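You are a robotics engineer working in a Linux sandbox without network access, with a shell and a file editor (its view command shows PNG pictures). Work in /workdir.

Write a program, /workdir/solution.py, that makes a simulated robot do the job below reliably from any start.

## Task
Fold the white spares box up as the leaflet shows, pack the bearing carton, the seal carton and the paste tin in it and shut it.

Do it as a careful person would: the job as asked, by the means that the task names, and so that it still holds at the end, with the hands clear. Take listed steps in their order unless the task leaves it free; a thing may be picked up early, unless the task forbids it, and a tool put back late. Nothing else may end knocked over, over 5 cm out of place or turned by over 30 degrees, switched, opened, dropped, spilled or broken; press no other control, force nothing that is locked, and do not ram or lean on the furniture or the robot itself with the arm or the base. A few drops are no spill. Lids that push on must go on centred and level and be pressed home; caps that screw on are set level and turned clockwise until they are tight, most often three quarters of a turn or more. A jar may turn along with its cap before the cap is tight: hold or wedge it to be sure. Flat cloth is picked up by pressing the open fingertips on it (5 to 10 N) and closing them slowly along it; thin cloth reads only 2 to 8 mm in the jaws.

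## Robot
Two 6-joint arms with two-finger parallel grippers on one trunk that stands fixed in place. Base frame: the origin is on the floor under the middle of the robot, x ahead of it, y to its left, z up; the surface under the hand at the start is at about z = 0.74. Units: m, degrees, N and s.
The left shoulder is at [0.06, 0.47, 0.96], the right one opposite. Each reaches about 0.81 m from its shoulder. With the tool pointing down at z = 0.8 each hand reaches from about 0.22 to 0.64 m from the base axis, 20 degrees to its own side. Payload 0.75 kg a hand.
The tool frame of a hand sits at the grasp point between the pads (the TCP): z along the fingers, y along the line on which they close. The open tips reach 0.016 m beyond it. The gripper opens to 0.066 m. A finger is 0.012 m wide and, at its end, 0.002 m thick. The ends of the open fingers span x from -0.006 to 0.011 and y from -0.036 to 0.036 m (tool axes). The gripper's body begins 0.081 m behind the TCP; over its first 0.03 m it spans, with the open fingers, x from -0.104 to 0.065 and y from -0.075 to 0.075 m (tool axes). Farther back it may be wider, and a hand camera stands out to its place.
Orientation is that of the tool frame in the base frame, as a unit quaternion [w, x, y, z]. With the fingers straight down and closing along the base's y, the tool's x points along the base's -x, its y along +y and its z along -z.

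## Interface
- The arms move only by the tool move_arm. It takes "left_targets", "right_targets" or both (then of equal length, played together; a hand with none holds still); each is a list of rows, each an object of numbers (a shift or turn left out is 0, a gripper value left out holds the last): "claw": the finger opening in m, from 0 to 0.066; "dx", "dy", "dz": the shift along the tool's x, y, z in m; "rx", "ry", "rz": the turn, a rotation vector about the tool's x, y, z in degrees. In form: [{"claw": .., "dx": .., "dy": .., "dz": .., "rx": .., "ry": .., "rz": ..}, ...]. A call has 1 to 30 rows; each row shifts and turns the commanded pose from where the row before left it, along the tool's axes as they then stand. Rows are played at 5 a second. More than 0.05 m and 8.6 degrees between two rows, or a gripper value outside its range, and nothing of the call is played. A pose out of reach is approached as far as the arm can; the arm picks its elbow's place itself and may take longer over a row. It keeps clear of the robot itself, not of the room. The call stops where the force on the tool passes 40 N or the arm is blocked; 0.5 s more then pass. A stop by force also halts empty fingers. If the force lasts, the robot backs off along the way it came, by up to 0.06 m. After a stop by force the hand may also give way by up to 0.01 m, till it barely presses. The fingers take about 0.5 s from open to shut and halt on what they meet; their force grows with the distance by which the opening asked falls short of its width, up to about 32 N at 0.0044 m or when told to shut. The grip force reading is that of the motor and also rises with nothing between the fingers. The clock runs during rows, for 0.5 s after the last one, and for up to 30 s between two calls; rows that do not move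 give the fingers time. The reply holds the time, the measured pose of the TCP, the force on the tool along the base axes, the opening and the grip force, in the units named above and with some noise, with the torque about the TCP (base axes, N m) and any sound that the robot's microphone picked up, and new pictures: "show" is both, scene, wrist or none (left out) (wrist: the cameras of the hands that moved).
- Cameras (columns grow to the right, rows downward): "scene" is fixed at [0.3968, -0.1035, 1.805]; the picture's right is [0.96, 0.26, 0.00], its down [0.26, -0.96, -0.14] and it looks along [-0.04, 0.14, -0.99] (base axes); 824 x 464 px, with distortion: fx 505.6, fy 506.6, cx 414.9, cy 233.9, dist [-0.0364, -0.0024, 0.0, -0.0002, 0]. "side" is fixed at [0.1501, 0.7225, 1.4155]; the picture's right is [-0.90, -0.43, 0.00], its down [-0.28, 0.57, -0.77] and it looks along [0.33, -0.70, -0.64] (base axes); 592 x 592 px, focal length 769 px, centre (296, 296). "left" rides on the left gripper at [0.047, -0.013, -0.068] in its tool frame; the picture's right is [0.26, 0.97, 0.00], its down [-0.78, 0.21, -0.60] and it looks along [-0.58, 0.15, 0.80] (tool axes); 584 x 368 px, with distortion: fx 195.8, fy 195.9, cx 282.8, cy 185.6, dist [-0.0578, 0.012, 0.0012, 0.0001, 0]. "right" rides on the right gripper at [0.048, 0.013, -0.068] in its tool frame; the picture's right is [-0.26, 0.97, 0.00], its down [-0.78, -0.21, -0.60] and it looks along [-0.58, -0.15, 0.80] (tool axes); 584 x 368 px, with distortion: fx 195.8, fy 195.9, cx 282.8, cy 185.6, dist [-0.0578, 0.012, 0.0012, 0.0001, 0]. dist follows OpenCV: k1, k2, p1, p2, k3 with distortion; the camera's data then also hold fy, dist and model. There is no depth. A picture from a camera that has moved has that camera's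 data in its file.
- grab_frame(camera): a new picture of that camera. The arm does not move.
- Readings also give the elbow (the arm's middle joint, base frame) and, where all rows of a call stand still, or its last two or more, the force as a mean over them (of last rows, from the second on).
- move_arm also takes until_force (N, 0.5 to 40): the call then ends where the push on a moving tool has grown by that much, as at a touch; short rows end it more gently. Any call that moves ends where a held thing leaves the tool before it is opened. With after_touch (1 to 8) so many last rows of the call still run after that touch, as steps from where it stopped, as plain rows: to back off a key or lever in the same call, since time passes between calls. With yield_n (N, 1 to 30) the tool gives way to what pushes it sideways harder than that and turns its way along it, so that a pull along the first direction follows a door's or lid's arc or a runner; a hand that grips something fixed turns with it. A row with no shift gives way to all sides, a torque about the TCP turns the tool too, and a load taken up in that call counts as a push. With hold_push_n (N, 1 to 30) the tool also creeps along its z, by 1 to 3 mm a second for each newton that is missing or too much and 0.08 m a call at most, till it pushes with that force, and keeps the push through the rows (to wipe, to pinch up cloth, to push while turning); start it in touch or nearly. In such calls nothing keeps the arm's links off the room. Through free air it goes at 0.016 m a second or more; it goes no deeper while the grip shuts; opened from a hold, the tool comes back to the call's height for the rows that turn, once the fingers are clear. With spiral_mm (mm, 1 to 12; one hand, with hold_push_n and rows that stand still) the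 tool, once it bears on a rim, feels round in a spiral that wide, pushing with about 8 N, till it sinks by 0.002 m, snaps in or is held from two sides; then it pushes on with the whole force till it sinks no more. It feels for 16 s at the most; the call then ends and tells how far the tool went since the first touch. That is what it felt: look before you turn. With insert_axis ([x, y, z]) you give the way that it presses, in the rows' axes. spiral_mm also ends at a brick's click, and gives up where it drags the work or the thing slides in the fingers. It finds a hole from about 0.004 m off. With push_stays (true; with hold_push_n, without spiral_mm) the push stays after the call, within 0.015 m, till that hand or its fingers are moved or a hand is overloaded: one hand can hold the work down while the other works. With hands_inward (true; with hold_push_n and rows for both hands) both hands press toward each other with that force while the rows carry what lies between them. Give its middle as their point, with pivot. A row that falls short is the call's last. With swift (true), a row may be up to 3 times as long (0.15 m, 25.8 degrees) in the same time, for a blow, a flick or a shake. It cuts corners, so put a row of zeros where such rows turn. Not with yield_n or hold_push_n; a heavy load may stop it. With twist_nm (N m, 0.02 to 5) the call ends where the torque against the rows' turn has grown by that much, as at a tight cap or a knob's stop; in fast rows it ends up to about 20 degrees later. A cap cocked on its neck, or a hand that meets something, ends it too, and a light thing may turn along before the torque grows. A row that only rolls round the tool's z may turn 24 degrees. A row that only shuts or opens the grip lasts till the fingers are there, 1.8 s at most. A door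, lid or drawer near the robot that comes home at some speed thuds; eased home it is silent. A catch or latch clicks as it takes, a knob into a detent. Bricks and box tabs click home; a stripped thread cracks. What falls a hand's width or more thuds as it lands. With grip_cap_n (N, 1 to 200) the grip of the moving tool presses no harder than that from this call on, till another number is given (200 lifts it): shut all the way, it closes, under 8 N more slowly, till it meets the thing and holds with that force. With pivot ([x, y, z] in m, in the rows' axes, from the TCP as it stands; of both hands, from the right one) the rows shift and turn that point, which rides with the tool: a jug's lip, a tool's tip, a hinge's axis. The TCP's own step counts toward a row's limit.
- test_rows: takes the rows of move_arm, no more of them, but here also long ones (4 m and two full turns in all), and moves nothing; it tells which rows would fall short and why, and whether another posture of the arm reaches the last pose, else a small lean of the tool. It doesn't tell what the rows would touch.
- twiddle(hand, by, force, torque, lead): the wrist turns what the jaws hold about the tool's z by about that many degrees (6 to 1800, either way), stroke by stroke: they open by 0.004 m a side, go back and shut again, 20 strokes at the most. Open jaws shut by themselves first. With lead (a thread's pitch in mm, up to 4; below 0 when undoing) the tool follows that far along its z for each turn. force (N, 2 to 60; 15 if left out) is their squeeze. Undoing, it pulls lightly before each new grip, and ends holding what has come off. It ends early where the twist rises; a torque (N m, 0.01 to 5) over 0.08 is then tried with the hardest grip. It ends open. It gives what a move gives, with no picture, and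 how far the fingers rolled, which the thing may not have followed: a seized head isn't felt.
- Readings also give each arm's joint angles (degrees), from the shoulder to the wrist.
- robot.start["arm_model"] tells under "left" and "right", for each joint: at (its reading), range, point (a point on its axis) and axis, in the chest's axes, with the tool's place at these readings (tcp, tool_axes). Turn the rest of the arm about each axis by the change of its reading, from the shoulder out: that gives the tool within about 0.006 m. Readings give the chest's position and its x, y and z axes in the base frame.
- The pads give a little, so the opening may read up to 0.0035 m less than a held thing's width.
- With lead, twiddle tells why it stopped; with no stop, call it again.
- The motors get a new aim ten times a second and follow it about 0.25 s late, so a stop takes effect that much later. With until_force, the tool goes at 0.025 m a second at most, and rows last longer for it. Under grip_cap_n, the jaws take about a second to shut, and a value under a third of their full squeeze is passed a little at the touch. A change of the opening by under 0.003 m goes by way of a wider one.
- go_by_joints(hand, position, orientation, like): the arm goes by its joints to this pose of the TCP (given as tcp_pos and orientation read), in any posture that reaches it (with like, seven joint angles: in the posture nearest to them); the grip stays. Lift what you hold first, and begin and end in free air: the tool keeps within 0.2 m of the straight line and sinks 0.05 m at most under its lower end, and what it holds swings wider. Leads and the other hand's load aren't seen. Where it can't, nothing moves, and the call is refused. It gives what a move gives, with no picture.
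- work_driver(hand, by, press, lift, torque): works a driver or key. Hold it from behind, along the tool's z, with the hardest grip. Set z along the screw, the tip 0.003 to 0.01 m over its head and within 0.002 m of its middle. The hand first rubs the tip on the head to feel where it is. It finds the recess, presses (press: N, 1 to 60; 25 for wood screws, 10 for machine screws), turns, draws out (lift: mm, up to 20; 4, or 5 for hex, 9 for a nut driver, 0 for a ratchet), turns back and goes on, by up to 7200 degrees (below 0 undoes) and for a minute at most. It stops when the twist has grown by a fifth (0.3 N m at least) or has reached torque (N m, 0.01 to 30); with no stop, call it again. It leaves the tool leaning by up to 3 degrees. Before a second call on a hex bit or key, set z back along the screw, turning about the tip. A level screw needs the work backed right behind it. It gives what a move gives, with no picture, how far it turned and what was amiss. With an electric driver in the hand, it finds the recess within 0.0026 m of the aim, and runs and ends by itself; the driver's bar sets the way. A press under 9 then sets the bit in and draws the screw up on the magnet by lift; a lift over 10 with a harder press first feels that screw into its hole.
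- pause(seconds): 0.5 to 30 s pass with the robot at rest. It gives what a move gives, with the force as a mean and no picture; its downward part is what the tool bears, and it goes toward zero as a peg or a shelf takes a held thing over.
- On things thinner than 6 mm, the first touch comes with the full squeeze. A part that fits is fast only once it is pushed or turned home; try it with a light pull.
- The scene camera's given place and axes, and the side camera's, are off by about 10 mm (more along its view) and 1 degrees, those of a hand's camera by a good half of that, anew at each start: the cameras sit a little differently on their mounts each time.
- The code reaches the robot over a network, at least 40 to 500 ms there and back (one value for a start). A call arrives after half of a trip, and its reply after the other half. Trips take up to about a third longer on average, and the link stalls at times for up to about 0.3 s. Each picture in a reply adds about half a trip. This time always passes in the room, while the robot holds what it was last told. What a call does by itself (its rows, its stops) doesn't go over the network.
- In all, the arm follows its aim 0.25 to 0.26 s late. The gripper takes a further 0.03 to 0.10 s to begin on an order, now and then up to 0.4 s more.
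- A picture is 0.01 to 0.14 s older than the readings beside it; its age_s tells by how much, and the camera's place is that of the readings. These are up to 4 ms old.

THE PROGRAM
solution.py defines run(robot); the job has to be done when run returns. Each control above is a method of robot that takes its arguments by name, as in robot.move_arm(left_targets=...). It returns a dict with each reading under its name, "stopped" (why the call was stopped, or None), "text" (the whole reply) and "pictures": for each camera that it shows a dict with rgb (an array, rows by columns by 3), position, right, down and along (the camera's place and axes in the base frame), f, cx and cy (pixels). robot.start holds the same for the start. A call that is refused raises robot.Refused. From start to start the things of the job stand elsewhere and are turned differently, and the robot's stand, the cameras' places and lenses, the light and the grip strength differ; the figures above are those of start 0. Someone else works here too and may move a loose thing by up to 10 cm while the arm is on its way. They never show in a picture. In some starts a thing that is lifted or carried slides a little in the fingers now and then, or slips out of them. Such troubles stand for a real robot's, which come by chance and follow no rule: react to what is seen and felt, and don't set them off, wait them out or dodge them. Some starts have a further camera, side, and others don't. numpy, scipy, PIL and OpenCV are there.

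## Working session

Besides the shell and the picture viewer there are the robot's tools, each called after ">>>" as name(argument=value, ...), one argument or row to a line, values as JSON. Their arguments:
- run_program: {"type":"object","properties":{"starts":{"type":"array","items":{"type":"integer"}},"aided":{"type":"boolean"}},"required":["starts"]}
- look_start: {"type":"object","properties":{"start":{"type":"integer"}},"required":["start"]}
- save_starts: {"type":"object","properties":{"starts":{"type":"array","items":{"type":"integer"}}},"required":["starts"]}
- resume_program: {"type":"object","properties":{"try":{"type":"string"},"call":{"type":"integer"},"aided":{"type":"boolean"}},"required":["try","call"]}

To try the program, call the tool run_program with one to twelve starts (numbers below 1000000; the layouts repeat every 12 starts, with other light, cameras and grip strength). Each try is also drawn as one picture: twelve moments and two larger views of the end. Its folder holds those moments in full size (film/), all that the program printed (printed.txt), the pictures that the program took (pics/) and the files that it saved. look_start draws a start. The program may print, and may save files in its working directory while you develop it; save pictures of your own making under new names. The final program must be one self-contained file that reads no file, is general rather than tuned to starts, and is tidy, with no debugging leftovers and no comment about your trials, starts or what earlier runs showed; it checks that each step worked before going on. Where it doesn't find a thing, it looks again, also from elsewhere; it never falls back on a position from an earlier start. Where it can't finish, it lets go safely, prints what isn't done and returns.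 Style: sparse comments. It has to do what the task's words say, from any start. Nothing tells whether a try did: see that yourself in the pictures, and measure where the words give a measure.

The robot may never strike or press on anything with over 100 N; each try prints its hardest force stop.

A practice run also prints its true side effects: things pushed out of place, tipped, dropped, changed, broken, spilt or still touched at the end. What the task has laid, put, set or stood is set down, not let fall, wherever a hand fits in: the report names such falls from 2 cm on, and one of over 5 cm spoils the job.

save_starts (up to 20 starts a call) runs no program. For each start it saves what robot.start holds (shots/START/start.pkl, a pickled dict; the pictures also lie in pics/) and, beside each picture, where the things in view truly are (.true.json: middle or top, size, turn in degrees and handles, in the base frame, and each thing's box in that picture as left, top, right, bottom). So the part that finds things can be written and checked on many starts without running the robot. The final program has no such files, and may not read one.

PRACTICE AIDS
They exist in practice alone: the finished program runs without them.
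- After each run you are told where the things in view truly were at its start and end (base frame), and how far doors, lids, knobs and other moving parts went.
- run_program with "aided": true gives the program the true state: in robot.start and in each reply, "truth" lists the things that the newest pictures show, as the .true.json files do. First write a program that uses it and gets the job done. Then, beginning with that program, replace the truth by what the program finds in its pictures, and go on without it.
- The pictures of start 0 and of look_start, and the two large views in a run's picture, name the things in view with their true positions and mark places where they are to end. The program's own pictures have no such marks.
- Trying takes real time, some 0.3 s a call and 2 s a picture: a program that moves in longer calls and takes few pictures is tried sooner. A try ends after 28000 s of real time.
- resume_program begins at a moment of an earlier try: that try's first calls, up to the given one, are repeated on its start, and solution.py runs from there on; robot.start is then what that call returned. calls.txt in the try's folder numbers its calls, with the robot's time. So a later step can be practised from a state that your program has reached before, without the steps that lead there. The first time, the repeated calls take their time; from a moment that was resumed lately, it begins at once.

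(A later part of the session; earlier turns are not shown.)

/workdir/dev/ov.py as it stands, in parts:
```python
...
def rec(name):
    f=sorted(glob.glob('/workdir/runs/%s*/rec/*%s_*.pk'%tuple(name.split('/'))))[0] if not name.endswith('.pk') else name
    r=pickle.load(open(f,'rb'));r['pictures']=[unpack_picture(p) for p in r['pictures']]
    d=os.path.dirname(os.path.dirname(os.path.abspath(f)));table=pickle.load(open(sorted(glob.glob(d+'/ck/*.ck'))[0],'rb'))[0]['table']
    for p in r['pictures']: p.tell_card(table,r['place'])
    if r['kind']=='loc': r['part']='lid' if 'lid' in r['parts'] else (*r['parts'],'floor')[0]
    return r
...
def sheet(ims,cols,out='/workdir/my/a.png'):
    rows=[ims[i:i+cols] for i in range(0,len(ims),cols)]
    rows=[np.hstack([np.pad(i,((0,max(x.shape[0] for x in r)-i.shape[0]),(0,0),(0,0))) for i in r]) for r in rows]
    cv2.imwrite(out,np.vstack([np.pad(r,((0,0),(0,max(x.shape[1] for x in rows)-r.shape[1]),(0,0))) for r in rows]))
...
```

```bash
cd /workdir; cat src/d_move.py src/e_plan.py src/ee_watch.py; cat dev/h.py
```

```text
# ---------------------------------------------------------------- moving

def evenly(stations, pace):
    steps = []
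    for a, b in zip(stations, stations[1:]):
        n = max(steps_between(a.pose, b.pose, pace, 3), int(abs(b.claw - a.claw) / .0031))
        steps += [a.toward(b, s).opened(a.claw + s * (b.claw - a.claw)) for s in np.arange(1, n + 1) / n]
    return steps


class Body:
    def __init__(self, robot):
        self.robot = robot
        self.left, self.right = self.arms = Arm('left'), Arm('right')
        self.clicks, self.carrying, self.rehearsing = 0, None, False
        self.note(robot.start)
        for arm in self.arms:
            arm.command = forward(arm.hand, arm.q)

    def note(self, reply):
        self.reply = reply
        self.clicks += sum(line.count('click') for line in reply['text'].split('\n') if line.startswith('heard'))
        for arm in self.arms:
            arm.read(reply)
        return reply

    def go(self, arm):
        """Sets the commanded pose outright, whereas rows only shift it."""
        T = arm.command
        x, y, z, w = Rotation.from_matrix(T[:3, :3]).as_quat()
        like = np.degrees(inverse(arm.hand, T))
        like[[0, 3, 5]] *= -SIDE[arm.hand]
        reply = self.note(self.robot.go_by_joints(hand=arm.hand, position=T[:3, 3].tolist(),
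                                                  orientation=[float(v) for v in (w, x, y, z)],
                                                  like=np.insert(like, 2, 0).tolist()))
        return reply['stopped']

    def command_anew(self, arms):
        """Any stop makes the robot forget what both arms were told."""
        for _ in range(4):
            stopped = next(filter(None, (self.go(arm) for arm in arms)), None)
            if not stopped:
                return
            arms = sorted(self.arms, key=lambda arm: arm.at_rest)
        self.give_up(stopped)

    def jump(self, arm, q):
        arm.command = forward(arm.hand, q - drag(q)[0])
        self.command_anew([arm])
        arm.step, arm.way, arm.trim = Step(arm.true(q), arm.claw), np.zeros(6), np.zeros(6)

    def give_up(self, why):
        for arm in self.arms:
            if arm.at_rest:
                self.go(arm)
            else:
                arm.command = forward(arm.hand, arm.q - drag(arm.q)[0])
                arm.step, arm.way, arm.trim = Step(arm.tip, arm.claw), np.zeros(6), np.zeros(6)
        raise Stopped('an arm was ' + why.split(';')[0].split(' (the readings')[0])

    def send(self, aims, easing=False, **options):
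        """aims: for each row, the commanded pose and the opening of each arm that moves."""
        stops = 0
        while aims:
            targets = {arm.hand + '_targets': [arm.row_to(*a[arm]) for a in aims[:30]] for arm in aims[0]}
            stopped = self.note(self.robot.move_arm(**targets, **options))['stopped']
            if not stopped:
                aims = aims[30:]
                continue
            # Card that slides in the fingers ends a call, and so may friction as a push eases. Neither is a mishap.
            stops += 1
            if stops > 3 or self.carrying or not (easing or 'left the tool' in stopped):
                self.give_up(stopped)
            row = re.search(r'row (\d+)', stopped)
            aims = aims[min(int(row[1]) if row else 30, len(aims)) - 1:]
            for arm, (command, _) in aims[0].items():
                arm.command, arm.claw = command, -1
            self.command_anew(sorted(self.arms, key=lambda arm: arm.at_rest))

    def play(self, paths, **options):
        """paths: for each arm that moves, equally many steps."""
        poses = {arm: [arm.command] + arm.commands(steps) for arm, steps in paths.items()}
        aims = []
        for arm in paths:
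            arm.at_rest = False
        for k in range(len(next(iter(paths.values())))):
            n = max(steps_between(p[k], p[k + 1], .04, 7.5) for p in poses.values())
            aims += [{arm: (blend(p[k], p[k + 1], i / n), paths[arm][k].claw) for arm, p in poses.items()}
                     for i in range(1, n + 1)]
        self.send(aims, **options)

    def move(self, arm, stations, pace=.015, degrees=6, **options):
        """Straight lines through the stations."""
        steps = []
        for a, b in zip([arm.step] + stations, stations):
            n = steps_between(a.pose, b.pose, pace, degrees)
            steps += [a.toward(b, (k + 1) / n) for k in range(n)]
        self.play({arm: steps}, **options)

    def glide(self, arm, stations, pace=.004, **options):
        """As move, but the fingers open or shut evenly on the way."""
        self.play({arm: evenly([arm.step] + stations, pace)}, **options)

    def track(self, arm, stations, pace=.004):
        """As glide, but bit by bit, making up for what the joints lag."""
        steps = evenly([arm.step] + stations, pace)
        for k in range(0, len(steps), 4):
            self.play({arm: steps[k:k + 4]})
            arm.make_up(.7)
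        self.settle(arm, .002, 2)

    def swing(self, arm, q, claw):
        start = arm.joints(arm.step.pose)
        n = int(np.max(np.abs(q - start) / np.radians([4, 4, 5, 7, 7, 7]))) + 1
        self.play({arm: [Step(arm.true(start + (q - start) * (k + 1) / n), claw) for k in range(n)]})

    def settle(self, arm, within=.001, tries=3):
        for _ in range(tries):
            if norm((arm.tip - arm.step.pose)[:3, 3]) < within:
                break
            arm.make_up()
            self.play({arm: [arm.step]})

    def grip(self, arm, claw, **options):
        arm.claw, arm.step = -1, arm.step.opened(claw)
        self.send([{arm: (arm.command, claw)}], **options)

    def look(self, camera):
        return Picture(self.robot.grab_frame(camera=camera)['pictures'][camera])


# ---------------------------------------------------------------- choosing ways

class Plan(NamedTuple):
    cost: float
    steps: list
    detail: tuple = ()
    arm: Arm = None
    balls: np.ndarray = None


def parked(hand):
    return np.radians([-5 * SIDE[hand], -15, 112, 0, 83, 0])


def withdrawn(hand):
    return np.radians([25 * SIDE[hand], -42, 125, 0, 97, 0])


def lookout(hand):
    return np.radians([-45 * SIDE[hand], 5, 74, 0, 101, 0])


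def bearing(arm, point):
    return np.degrees(np.arctan2(*(point[:2] - shoulder(arm.hand)[:2])[::-1]))


def corner(R, claw, finger, point, toward=-UP):
    """The step that brings the leading corner of a fingertip (-1, 1, or 0 for either) to a point."""
    corners = np.array([(x, m * claw / 2, 0) for x in (-.005, .005) for m in ((finger,) if finger else (1, -1))]) @ R.T
    behind = (corners @ toward).max() - corners @ toward
    weights = np.exp(-behind / .0005)
    lead = weights @ (corners + behind[:, None] * toward) / weights.sum()
    return Step(pose(R, point - lead), claw, spot=lead @ R)


def apart(way, stands):
    """For each stand of one arm's spheres, the gap to the other arm's spheres all along its way."""
    way, points = way.reshape(-1, len(RADII), 3), stands.reshape(-1, 3)
    gaps = np.min([(cdist(points, spheres) - RADII).min(1) for spheres in way], 0)
    return (gaps.reshape(stands.shape[:-1]) - RADII).min(-1)


class Planner(Body):
    def other(self, arm):
        return self.left if arm is self.right else self.right

    def card(self, but=(), **angles):
        return slabs(self.place, {**self.angles, **angles}, but)

    def room(self):
        deck = pose(p=[-.12, 0, .735]), np.array([.3, .7, .1])
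        loose = [item.block() for item in self.items if item.place is not None and item is not self.wanted]
        return [deck] + self.table.boards + [(T, half - .007) for T, half in loose]

    def rank(self, arm, plans, card, card_for_fingers=()):
        """Those of the plans that the arm can follow without hitting anything, the best first."""
        if not plans:
            return []
        q, centres = balls(arm, np.array([[s.pose for s in p.steps] for p in plans]),
                           np.array([[s.claw for s in p.steps] for p in plans]))
        q[..., 1] += .04 * (centres[..., 0, 2] < TABLE + .015)
        slack = np.degrees(np.minimum(q - LOW, HIGH - q).min((1, 2)))
        bend = np.degrees(q[..., 4].min(1))
        leap = np.degrees(np.abs(np.diff(q, axis=1)).max((1, 2), initial=0))
        index = np.flatnonzero((slack > 0) & (bend > 14) & (leap < 70))
        centres = centres[index]
        hand, fingers = centres[..., FINGERS:, :], centres[..., :FINGERS, :]
        gap = np.min([(distance(centres, self.room()) - RADII).min((1, 2)) - .008,
                      (hand[..., 2] - RADII[FINGERS:]).min((1, 2)) - TABLE - .004,
                      (distance(hand, card) - RADII[FINGERS:]).min((1, 2)),
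                      (distance(fingers, card_for_fingers) - RADII[:FINGERS]).min((1, 2))], 0)
        cost = (np.array([plans[i].cost for i in index]) + 2 * np.maximum(0, 10 - slack[index])
                + np.maximum(0, 30 - bend[index]) + 1500 * np.maximum(0, .012 - gap))
        return [plans[index[k]]._replace(cost=cost[k], arm=arm, balls=centres[k]) for k in np.argsort(cost) if gap[k] > 0]

    def holds(self, arm, spots):
        """Ways to press shut fingers on one of the spots (x, y, cost) of the box frame."""
        plans = []
        for x, y, cost in spots:
            point = carry(on_table(self.place), [x * MM, y * MM, CARD])
            azimuth, cost = bearing(arm, point), cost + 3000 * max(0, .03 - self.table.inside([point])[0])
            for lean, skew, roll in product((8, 22, 35, 46), range(-90, 91, 30), range(-135, 136, 45)):
                step = corner(aim(azimuth + skew, lean, roll), 0., 0, point)
                plans.append(Plan(cost + .3 * lean + .02 * abs(roll), [step], (x, y, lean, skew, roll)))
        return plans

    def choose(self, what, plans, card, spots=(), swept=(), arms=None):
        """The best plan for either arm; with spots, also a hold for the other hand that is out of its way."""
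        found = []
        for arm in arms or self.arms:
            ranked = self.rank(arm, plans, card) if arm.ready else []
            if not spots:
                found += [(plan.cost, plan, None) for plan in ranked[:1]]
            elif ranked and self.other(arm).ready:
                walls = [s for s in self.card() + list(swept) if s[0][2, 3] > TABLE + CARD]
                holds = self.rank(self.other(arm), self.holds(self.other(arm), spots), walls, walls)
                for plan in ranked[:4] if holds else ():
                    gaps = apart(plan.balls, np.array([hold.balls[0] for hold in holds]))
                    found += [(plan.cost + hold.cost + 1000 * max(0, .035 - gap), plan, hold)
                              for hold, gap in zip(holds, gaps) if gap > .015]
        if not found:
            raise OutOfReach(f'no arm can get at the {what}')
        return min(found, key=lambda f: f[0])[1:]

    def travel(self, arm, step):
        """Up, across by the joints and down to the step, as low as leaves room."""
        if self.rehearsing:
            raise Rehearsed
        blocks, other = self.room() + self.card(), self.other(arm)
        standing = balls(other, other.tip, other.opening)[1]
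        best = None
        for height in TABLE + np.array([.085, .12, .16, .2, .25]):
            a, b = (s.raised(max(0, height - s.pose[2, 3])) for s in (arm.step.pressing(0), step))
            if best and not (arm.reaches(a.pose) and arm.reaches(b.pose)):
                break
            way = np.array([arm.true(q) for q in np.linspace(arm.joints(a.pose), arm.joints(b.pose), 25)])
            centres = balls(arm, way, np.full(len(way), WIDE))[1]
            gap = min((distance(centres, blocks) - RADII).min(), apart(centres, standing),
                      (centres[..., 2] - RADII).min() - TABLE - .025)
            if best is None or gap > best[0] + .002:
                best = gap, a, b
            if gap > .025:
                break
        gap, a, b = best
        self.trace('gap', arm, gap)
        if a.pose[2, 3] > arm.step.pose[2, 3] + .003:
            self.move(arm, [a])
        self.swing(arm, arm.joints(b.pose), step.claw)
        if b.pose[2, 3] > step.pose[2, 3]:
            self.move(arm, [step], pace=.012)

    def park(self, arm):
        if not arm.at_rest:
            self.travel(arm, Step(arm.true(parked(arm.hand)), WIDE))
            self.jump(arm, parked(arm.hand))
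            arm.at_rest = True

    def withdraw(self):
        for arm in self.arms:
            self.park(arm)
            self.jump(arm, withdrawn(arm.hand))

    def set_down(self, arm):
        self.carrying = None
        if arm.opening > .015:
            with suppress(Stopped):
                self.move(arm, [Step(arm.tip, 0.).raised(TABLE + .005 - arm.tip[2, 3])], pace=.005, until_force=15)

    def back_off(self):
        """Lets go and draws both hands back along their fingers."""
        if self.carrying:
            self.set_down(self.carrying)
        self.wanted = None
        for arm in sorted(self.arms, key=lambda a: norm(a.step.push)):
            for slant in (.5, 2, 0) if not arm.at_rest else ():
                step = Step(arm.tip, min(WIDE, arm.opening + .02 * (arm.opening > .001)))
                away = step.shifted(.05 * unit(slant * UP - step.pose[:3, 2]))
                with suppress(Stopped):
                    self.move(arm, [step] * 3 + [away], pace=.008, grip_cap_n=200)
                    break

    def leave(self):
        for act in (self.back_off, lambda: self.park(self.left), lambda: self.park(self.right)):
            with suppress(Failed, self.robot.Refused):
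                act()

    def press(self, hold, force):
        step = hold.steps[0]
        self.travel(hold.arm, step.raised(.012))
        self.peek(hold.arm)
        self.move(hold.arm, [step.raised(-.001), step.raised(-.001).pressing(force)], pace=.005)

    def release(self, arm):
        step = arm.step.pressing(0)
        self.move(arm, [step, step.raised(.004), step.raised(.03)], easing=True)


# ---------------------------------------------------------------- watching

def near(a, b, within):
    return norm((a - b) * [1, 1, .15]) < within


class Watcher(Planner):
    def view(self, point, across=np.zeros(3), far=.19, earlier=()):
        """A picture of a point, if possible at right angles to `across` and from elsewhere than the earlier ones."""
        found, card = [], self.card()
        for arm in (a for a in self.arms if a.ready):
            plans, eye = [], arm.eye()[:3, 3]
            ray = unit([.018, 0, 0] - eye)
            for lean, skew, roll, more in product(range(0, 41, 10), (-40, 0, 40), (0, -90, 90), (0, .04, .09)):
                R = aim(bearing(arm, point) + skew, lean, roll)
                sight = R @ ray
                cost = (.3 * lean + .03 * (abs(skew) + abs(roll)) + 250 * more + 50 * (sight @ across + .2 * norm(across)) ** 2
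                        + 60 * max(0, sight[2] + .7) + 6 * arm.at_rest + 20 * norm(point - shoulder(arm.hand))
                        + sum(80 * max(0, sight @ unit(point - p.pose[:3, 3]) - .6) for p in earlier))
                plans.append(Plan(cost, [Step(pose(R, point - R @ eye - (far + more) * sight), WIDE)]))
            found += self.rank(arm, plans, card, [(T, half + .025) for T, half in card])[:1]
        if not found:
            raise OutOfReach('no hand camera can get near enough')
        plan = min(found, key=lambda p: p.cost)
        self.park(self.other(plan.arm))
        self.travel(plan.arm, plan.steps[0])
        return self.glance(plan.arm)

    def spheres(self, *arms):
        return np.concatenate([np.c_[balls(arm, arm.tip, arm.opening)[1], RADII] for arm in arms])

    def shot(self, camera, *placing):
        picture = self.look(camera).place(*placing)
        picture.tell_card(self.table, self.place)
        return picture

    def glance(self, arm):
        self.play({arm: [arm.step]})
        return self.shot(arm.hand, arm.tip @ arm.eye(), (.006, .002), np.r_[self.spheres(self.other(arm)), self.spheres(arm)[:FINGERS]])

    def scene(self):
        return self.shot('scene', self.scene_pose, (.0005, .0005), self.spheres(*self.arms))

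    def locate(self, part):
        """Finds out where the box is now and how far this part of it is folded."""
        pictures = []
        for attempt in range(3):
            T = folded(self.place, self.angles)[part]
            middle = carry(T, np.r_[np.mean(PANELS[part][3], 0) * MM, 0])
            with suppress(OutOfReach):
                if part in ('floor', 'lid', 'front'):
                    pictures.append(self.view(middle, far=.26, earlier=pictures))
                else:
                    pictures.append(self.view(middle, T[:3, 2], earlier=pictures))
            for arm in self.arms:
                self.park(arm)
            if attempt:
                self.withdraw()
            whole, points = self.measure([self.scene()] + pictures, part)
            if whole > .55 and points > 8:
                return
        if whole < .4:
            raise Failed('the box cannot be made out')

    def measure(self, pictures, part):
        """Tells how well the box's silhouette matches, and how many points of the part's outline were found."""
        place, angles = measure(pictures, self.place, self.angles, part)
        _, whole = seek_place(pictures[0], place, angles, .003, [0])
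        share, sought = share_found(pictures, place, angles, family(part))
        if whole > .4:
            self.place, self.angles = place, angles
        return whole, share * sought * (share > .4)

    def stayed(self, picture):
        place, _ = fit_box([picture], self.place, self.angles, NAMED, {}, (8, 4, 2))
        if share_found([picture], place, self.angles, NAMED)[0] > .6 and near(place, self.place, .005):
            return True
        place, share = find_box(self.scene(), self.place, self.angles)
        return share < .5 or near(place, self.place, .009)

    def peek(self, arm):
        if not self.stayed(self.glance(arm)):
            raise Stopped('the box is not where it was')


"""dev harness: loads src, counts calls, checkpoints, records pictures with truth"""
import glob,pickle,os,time,sys,traceback
os.environ.setdefault('OMP_NUM_THREADS','1');os.environ.setdefault('OPENBLAS_NUM_THREADS','1')
for _f in sorted(glob.glob(os.environ.get('SRC','/workdir/src')+'/*.py')): exec(compile(open(_f).read(),_f,'exec'))
cv2.setNumThreads(1)
np.set_printoptions(precision=1,suppress=True,linewidth=170)
LIVE=os.path.basename(os.path.dirname(os.getcwd()))=='runs'
if LIVE: OUT=sys.stdout;sys.stdout=open('log.txt','w',buffering=1)
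OPT=dict(cheat=True,full=False,until=9)
class Spy:
    def __init__(s,r): s.r=r;s.start=r.start;s.Refused=r.Refused;s.n=0;s.truth={};s.t=0;s.fresh=set();s.bad=0;s.keep=False
    def __getattr__(s,k):
        f=getattr(s.r,k)
        def g(**a):
            s.n+=1;r=f(**a);s.t=r.get('t',s.t)
            if r.get('truth') and not s.keep: s.fresh=set()
            for t in r.get('truth') or []:
                n=t['name'].replace('white spares box','box').replace('box ','');s.truth[n]=t;s.fresh.add(n)
            for l in r['text'].split('\n'):
                if not l.startswith(('t:','left_','right_','chest','taken','stops so')) and 'allow a turn' not in l: print('\n   [%d] %s'%(s.n,l[:160].replace('; the commanded pose is now the measured one','')))
            s.bad+='out of reach' in r['text']
            assert s.bad<12
            return r
        return g
NAMES={'right side':'side-','left side':'side+','right front ear':'front ear-','left front ear':'front ear+','right back ear':'back ear-','left back ear':'back ear+','front wall':'front','wall top':'top','inner wall':'inner','back wall':'back','lid':'lid','right lid wing':'wing-','left lid wing':'wing+','lid flap':'tuck'}
SHORT=dict(zip(NAMES.values(),'Sn Sf Efn Eff Ebn Ebf F T I B L Wn Wf K'.split()))
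def raw_place(job):
    T=job.robot.truth;b=T['box'];x0=np.r_[b['centre'][:2],np.radians(b['yaw']%360-180)]
    ks=[k for k in('right side','left side','front wall','back wall') if k in job.robot.fresh]
    P=[crease(NAMES[k])[:3,3] for k in ks];Q=[T[k]['pivot'] for k in ks]
    if 'box' in job.robot.fresh or len(ks)<2: P.append([0,0,0]);Q.append(b['centre'])
    P,Q=np.array(P),np.array(Q)
    return least_squares(lambda x:np.r_[(carry(on_table(x),P)-Q)[:,:2].ravel(),(x[2]-x0[2])*.06],x0).x
def true_state(job):
    if 'box' not in job.robot.truth or 'off' not in job.__dict__: return None,None
    B=job.off@on_table(raw_place(job))
    return np.r_[B[:2,3],np.arctan2(B[1,0],B[0,0])],{v:job.robot.truth[k]['now'] for k,v in NAMES.items() if k in job.robot.truth}
def angles_text(A,was={},by=1.5): return ' '.join('%s%.0f'%(v,A[k]) for k,v in SHORT.items() if k in A and abs(A[k]-was.get(k,0))>by)
def ints(m): return ','.join('%d'%v for v in np.round(np.ravel(np.array(m,float))))
def _trace(j,name,arm,*more,full=False):
    if j.rehearsing: return
    if name=='gap':
        if more[0]<.003: print('!GAP%s%d'%(arm.hand[0],more[0]*1e3),end=' ')
        return
    if arm is None:
        text,score,*place=more;s=''
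        if place:
            s=ints(place[0]*[1e3,1e3,57.3]);t=j.robot.truth.get(text)
            if t and 'off' in j.__dict__: s+=' err '+ints(np.r_[(place[0][:2]-carry(j.off,t['centre'])[:2])*1e3,0 if 'tin' in text else (np.degrees(place[0][2])-t['yaw']+90)%180-90])
        print(('\n%d '%j.robot.n if name!='cal' else '')+'%s %.2f %s;'%(text,score,s),end=' ');return
    if more: print('\n%d'%j.robot.n,name,arm.hand[0].upper(),*[ints(m) for m in more],end=': ');j.seen=dict(j.angles);return
    e=on_table(j.place)[:3,:3].T@(arm.tip-arm.step.pose)[:3,3]*1e3
    if full and OPT['full']: j.look('side' if 'side' in j.cameras else 'scene')
    place,A=true_state(j);s=''
    if A is not None:
        if full: s=angles_text(A,j.seen,2)+(' b'+ints((place-j.place)*[1e3,1e3,57.3]) if norm((place-j.place)*[1,1,.1])>.004 else '');j.seen=A
        elif name in A: s='%.0f'%(A[name]+(A.get('top',0) if name=='inner' else 0))
    print('%s o%.0f e%s F%.0f |'%(s,arm.opening*1e3,ints(e),norm(arm.force)),end=' ')
Job.trace=_trace
_pinit=Picture.__init__
def pinit(s,data): _pinit(s,data);s.data={k:v for k,v in data.items() if k!='rgb'}
Picture.__init__=pinit
_place=Picture.place
def pplace(s,*a): s.placed=a;return _place(s,*a)
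Picture.place=pplace
def pack_picture(p): return dict(p.data,png=cv2.imencode('.png',p.rgb,[cv2.IMWRITE_PNG_COMPRESSION,1])[1],placed=p.__dict__.get('placed',(p.pose,(.0005,.0005),[])))
def unpack_picture(d):
    p=Picture(dict(d,rgb=cv2.imdecode(d['png'],1)))
    if 'placed' in d: p.hand=None if d['placed'][1][0]<.001 else 1;return p.place(*d['placed'])
    p.pose=d['pose'];p.hand=d['hand'];p.balls=d.get('balls')
    if p.hand is None: return p.place(p.pose,(.0005,.0005),p.balls)
    own=np.c_[balls(Arm('left'),*p.hand)[1],RADII][:FINGERS]
    return p.place(p.pose,(.006,.002),np.r_[p.balls,own])
def record(j,kind,pictures,parts):
    place,A=true_state(j)
    if LIVE:
        os.makedirs('rec',exist_ok=True)
        pickle.dump(dict(kind=kind,pictures=[pack_picture(p) for p in pictures],parts=parts,place=j.place,angles=dict(j.angles),true_place=place,true_angles=A,
            tilt=j.robot.truth.get('box',{}).get('tilt'),items=j.items,phase=j.phase),open('rec/%04d_%s.pk'%(j.robot.n,kind),'wb'))
    return place,A
_measure,_stayed,_locate,_anchor=Job.measure,Job.stayed,Job.locate,Job.anchor
def _m(j,pictures,part):
    parts=(part,)
    place,A=record(j,'loc',pictures,parts);p0,A0=j.place,dict(j.angles);r=1,99
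    if OPT['cheat'] is True: j.place,j.angles=place,A
    else: r=_measure(j,pictures,part)
    print('=>',ints(j.place*[1e3,1e3,57.3]),angles_text(j.angles,A0,2.5),'%.2f/%d'%r,end=' ')
    if place is not None and OPT['cheat'] is not True:
        d=(j.place-place)*[1e3,1e3,57.3];fresh=[v for k,v in NAMES.items() if k in j.robot.fresh and v!='top']
        e={n:bend(j.angles,n)-bend(A,n) for n in fresh};t=' '.join('%s%.0f'%(SHORT[n],bend(A,n)) for n in fresh if abs(e[n])>(3.5 if n in parts else 6))
        if np.abs(d).max()>2.5 or t: print('  !!TRUE',ints(d),t,end=' ')
        if OPT['cheat']=='rescue' and (np.abs(d).max()>8 or any(abs(e.get(n,0))>15 for n in parts[:1])): print('RESCUED',end=' ');j.place,j.angles=place,A
    if j.robot.truth.get('box',{}).get('tilt'): print('TILT',j.robot.truth['box']['tilt'],end=' ')
    return r
def stayed(j,picture):
    place,A=record(j,'peek',[picture],())
    true=place is None or norm((place-j.place)*[1,1,.15])<.005
    if OPT['cheat'] is True: return true
    r=_stayed(j,picture)
    if r!=true and place is not None: print('!!PEEK',r,ints((place-j.place)*[1e3,1e3,57.3]),end=' ')
    return r
_spot=Job.spot
def spot(j,item,picture,middle,reach):
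    if reach<.5: record(j,'item',[picture],(item.name,middle,reach))
    return _spot(j,item,picture,middle,reach)
Job.spot=spot
def locate(j,*a,**k): j.robot.fresh=set();j.robot.keep=True;_locate(j,*a,**k);j.robot.keep=False;save(j)
def anchor(j):
    _anchor(j)
    if 'box' in j.robot.truth: j.look('scene');j.off=on_table(j.place)@inv(on_table(raw_place(j)))
Job.measure,Job.stayed,Job.locate,Job.anchor=_m,stayed,locate,anchor
def key(r): return '%.2f_%s'%(r['t'],'_'.join('%.4f'%v for v in list(r['left_tcp_pos'])+list(r['right_tcp_pos'])))
def save(j):
    if not LIVE: return
    os.makedirs('ck',exist_ok=True);f=os.path.abspath('ck/%04d.ck'%j.robot.n)
    pickle.dump(({k:v for k,v in j.__dict__.items() if k not in('robot','reply')},j.robot.n,j.robot.truth),open(f,'wb'))
    print(key(j.reply),f,file=open('/workdir/dev/index.txt','a'));print('(ck %d)'%j.robot.n,end=' ')
PHASES='survey fold_sides fold_ears fold_front fold_lid pack_all close'.split()
def begin(robot):
    j=Job(Spy(robot));j.phase=0;j.cameras=list(robot.start.get('pictures') or [])
    if robot.start['t']>1:
        num=lambda k:np.array(k.split('_'),float)*[.003,1,1,1,1,1,1];me='_'+os.getcwd().split('_')[-1]+'/'
        f=min((norm(num(k)-num(key(robot.start))),f) for k,f in map(str.split,open('/workdir/dev/index.txt')) if me in f and OPT.get('run','') in f)[1]
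        d,j.robot.n,j.robot.truth=pickle.load(open(f,'rb'));j.__dict__.update(d);j.note(robot.start);print('resumed',f)
        j.robot.fresh=set(j.robot.truth)
    return j
def inject(j,plan):
    """own fault injection: plan = {method: {nth call: shift of the believed place | share of the way at which to let go}}"""
    for fn,at in plan.items():
        def wrap_(fn=fn,at=at,old=getattr(Job,fn),n=[0]):
            def g(j,*a,**k):
                if j.rehearsing: return old(j,*a,**k)
                n[0]+=1
                if n[0] in at and fn!='ferry': print('\n!INJECT',fn,at[n[0]]);j.place=j.place+np.array(at[n[0]])*[1e-3,1e-3,.01745]
                elif n[0] in at:
                    def move(arm,steps,**o):
                        del j.move;c=int(len(steps)*at[n[0]]);j.move(arm,steps[:c],**o);print('\n!INJECT drop',ints(arm.tip[:3,3]*1e3))
                        j.grip(arm,WIDE);j.grip(arm,0.);raise Stopped('injected')
                    j.move=move
                return old(j,*a,**k)
            setattr(Job,fn,g)
        wrap_()
def main(robot,**opt):
    OPT.update(opt);j=begin(robot);t0=time.time()
    if LIVE: inject(j,OPT.get('faults',{}).get(int(os.getcwd().split('start')[-1]),{}))
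    try:
        for j.phase in range(j.phase,min(len(PHASES),OPT['until']+1)):
            print('\n## %s t=%d'%(PHASES[j.phase],j.robot.t),end=' ');getattr(j,PHASES[j.phase])()
            if j.phase==0: j.phase=1;j.look('scene');save(j)
        end='DONE'
    except (Failed,robot.Refused) as e: end='FAILED %s: %s'%(PHASES[j.phase],e);j.leave()
    except Exception as e: traceback.print_exc(file=sys.stdout);end='CRASH %r'%e
    A=true_state(j)[1]
    end+=' n=%d t=%d real=%d cpu=%d %s'%(j.robot.n,j.robot.t,time.time()-t0,time.process_time(),angles_text(A or j.angles))
    print('\n'+end)
    if LIVE: print(end,file=OUT)
    return j
def load_job(path):
    f=sorted(glob.glob('/workdir/runs/%s*/ck/*%s.ck'%tuple((path+'/').split('/')[:2])))[-1]
    j=Job.__new__(Job);d,n,tr=pickle.load(open(f,'rb'));j.__dict__.update(d);j.tr=tr;return j
```

```bash
cd /workdir; cat dev/ov.py dev/it.py; ls runs/051_start7{3,4,5,7}/rec | grep -v -e peek -e loc
```

```text
"""overlay: ov.py rec... -> my/a.png"""
from h import *
def rec(name):
    f=sorted(glob.glob('/workdir/runs/%s*/rec/*%s_*.pk'%tuple(name.split('/'))))[0] if not name.endswith('.pk') else name
    r=pickle.load(open(f,'rb'));r['pictures']=[unpack_picture(p) for p in r['pictures']]
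    d=os.path.dirname(os.path.dirname(os.path.abspath(f)));table=pickle.load(open(sorted(glob.glob(d+'/ck/*.ck'))[0],'rb'))[0]['table']
    for p in r['pictures']: p.tell_card(table,r['place'])
    if r['kind']=='loc': r['part']='lid' if 'lid' in r['parts'] else (*r['parts'],'floor')[0]
    return r
def draw(p,states,k=2,crop=True):
    im=cv2.resize(p.rgb[...,::-1],None,fx=k,fy=k,interpolation=cv2.INTER_CUBIC);U=[]
    for (place,angles),col in zip(states,[(0,0,255),(0,200,0),(255,0,0)]):
        F=folded(place,angles)
        for n,(*_,o) in PANELS.items():
            o=np.c_[np.array(o)*MM,np.full(len(o),CARD)]
            for a,b in zip(o,np.roll(o,1,0)):
                uv=p.project(carry(F[n],np.linspace(a,b,int(norm(a-b)/.006)+2)));U.append(uv)
                if not os.environ.get('RAW'):
                    for u in uv: cv2.circle(im,tuple(np.int32(((u+.5)*k-.5)*8).tolist()),6,col,-1,cv2.LINE_AA,3)
    if p.hand is None and crop:
        c=np.concatenate(U);c=((c.min(0)+c.max(0))/2*k).astype(int);w,h=int(90*k),int(140*k)
        im=np.pad(im,((h,h),(w,w),(0,0)))[c[1]:c[1]+2*h,c[0]:c[0]+2*w]
    return im
def sheet(ims,cols,out='/workdir/my/a.png'):
    rows=[ims[i:i+cols] for i in range(0,len(ims),cols)]
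    rows=[np.hstack([np.pad(i,((0,max(x.shape[0] for x in r)-i.shape[0]),(0,0),(0,0))) for i in r]) for r in rows]
    cv2.imwrite(out,np.vstack([np.pad(r,((0,0),(0,max(x.shape[1] for x in rows)-r.shape[1]),(0,0))) for r in rows]))
if __name__=='__main__':
    ims=[];k=float(os.environ.get('K',1.5))
    for n in sys.argv[1:]:
        r=rec(n);ims+=[draw(p,[(r['true_place'],r['true_angles'])],k*(1.31 if p.hand is None else 1)) for p in r['pictures']]
    sheet(ims,int(os.environ.get('C',2)))
"""items in wrist pictures of 047"""
from cal4 import *
j=load_job('047_start14/0897')
for n,k,on in[(956,2,0),(960,2,0),(974,2,0),(988,2,0),(1002,2,0),(1016,2,0),(1035,2,1),(1045,1,0),(1061,1,1),(1071,0,0),(1089,0,1),(1089,1,1),(1089,2,1),(1035,0,1),(1035,1,1)]:
    p=pic('/workdir/runs/047_start14/pics/%d_left.png'%n);a=j.left
    q=inverse('left',p.given@inv(a.mount)@inv(TIP));p.pose=a.true(q)@a.eye();it=j.items[k]
    t=time.process_time();s,x=it.sight(p,j.table,j.place if on else it.place,.11 if on else .03,bool(on));print(n,it.name[:4],'%.2f'%s,ints(x*[1e3,1e3,57.3]),'%.2fs'%(time.process_time()-t),end=' | ')
runs/051_start73/rec:
0948_item.pk
0952_item.pk
0972_item.pk
0980_item.pk
0983_item.pk
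0986_item.pk
0989_item.pk
0992_item.pk
0995_item.pk
1000_item.pk
1003_item.pk
1006_item.pk
1009_item.pk

runs/051_start74/rec:
0902_item.pk
0906_item.pk
0925_item.pk
0933_item.pk
0936_item.pk
0942_item.pk
0945_item.pk
0948_item.pk
0951_item.pk
0956_item.pk
0959_item.pk
0962_item.pk
0965_item.pk

runs/051_start75/rec:
0400_item.pk
0404_item.pk
0416_item.pk
0816_item.pk
0820_item.pk
0838_item.pk
0846_item.pk
0849_item.pk
0854_item.pk
0857_item.pk
0860_item.pk
0863_item.pk
0868_item.pk
0871_item.pk
0874_item.pk
0877_item.pk

runs/051_start77/rec:
0897_item.pk
0901_item.pk
0919_item.pk
0927_item.pk
0930_item.pk
0933_item.pk
0936_item.pk
0939_item.pk
0942_item.pk
0947_item.pk
0950_item.pk
0953_item.pk
0956_item.pk
```

```bash
cd /workdir; dev/py - <<'EOF'
from ov import *
ims=[rec(n)['pictures'][0].rgb[...,::-1] for n in ('051_start72/1023','051_start73/0972','051_start74/0925','051_start75/0838','051_start77/0919','051_start72/0974')]
sheet(ims,2)
EOF
```

```text
(no output)
```

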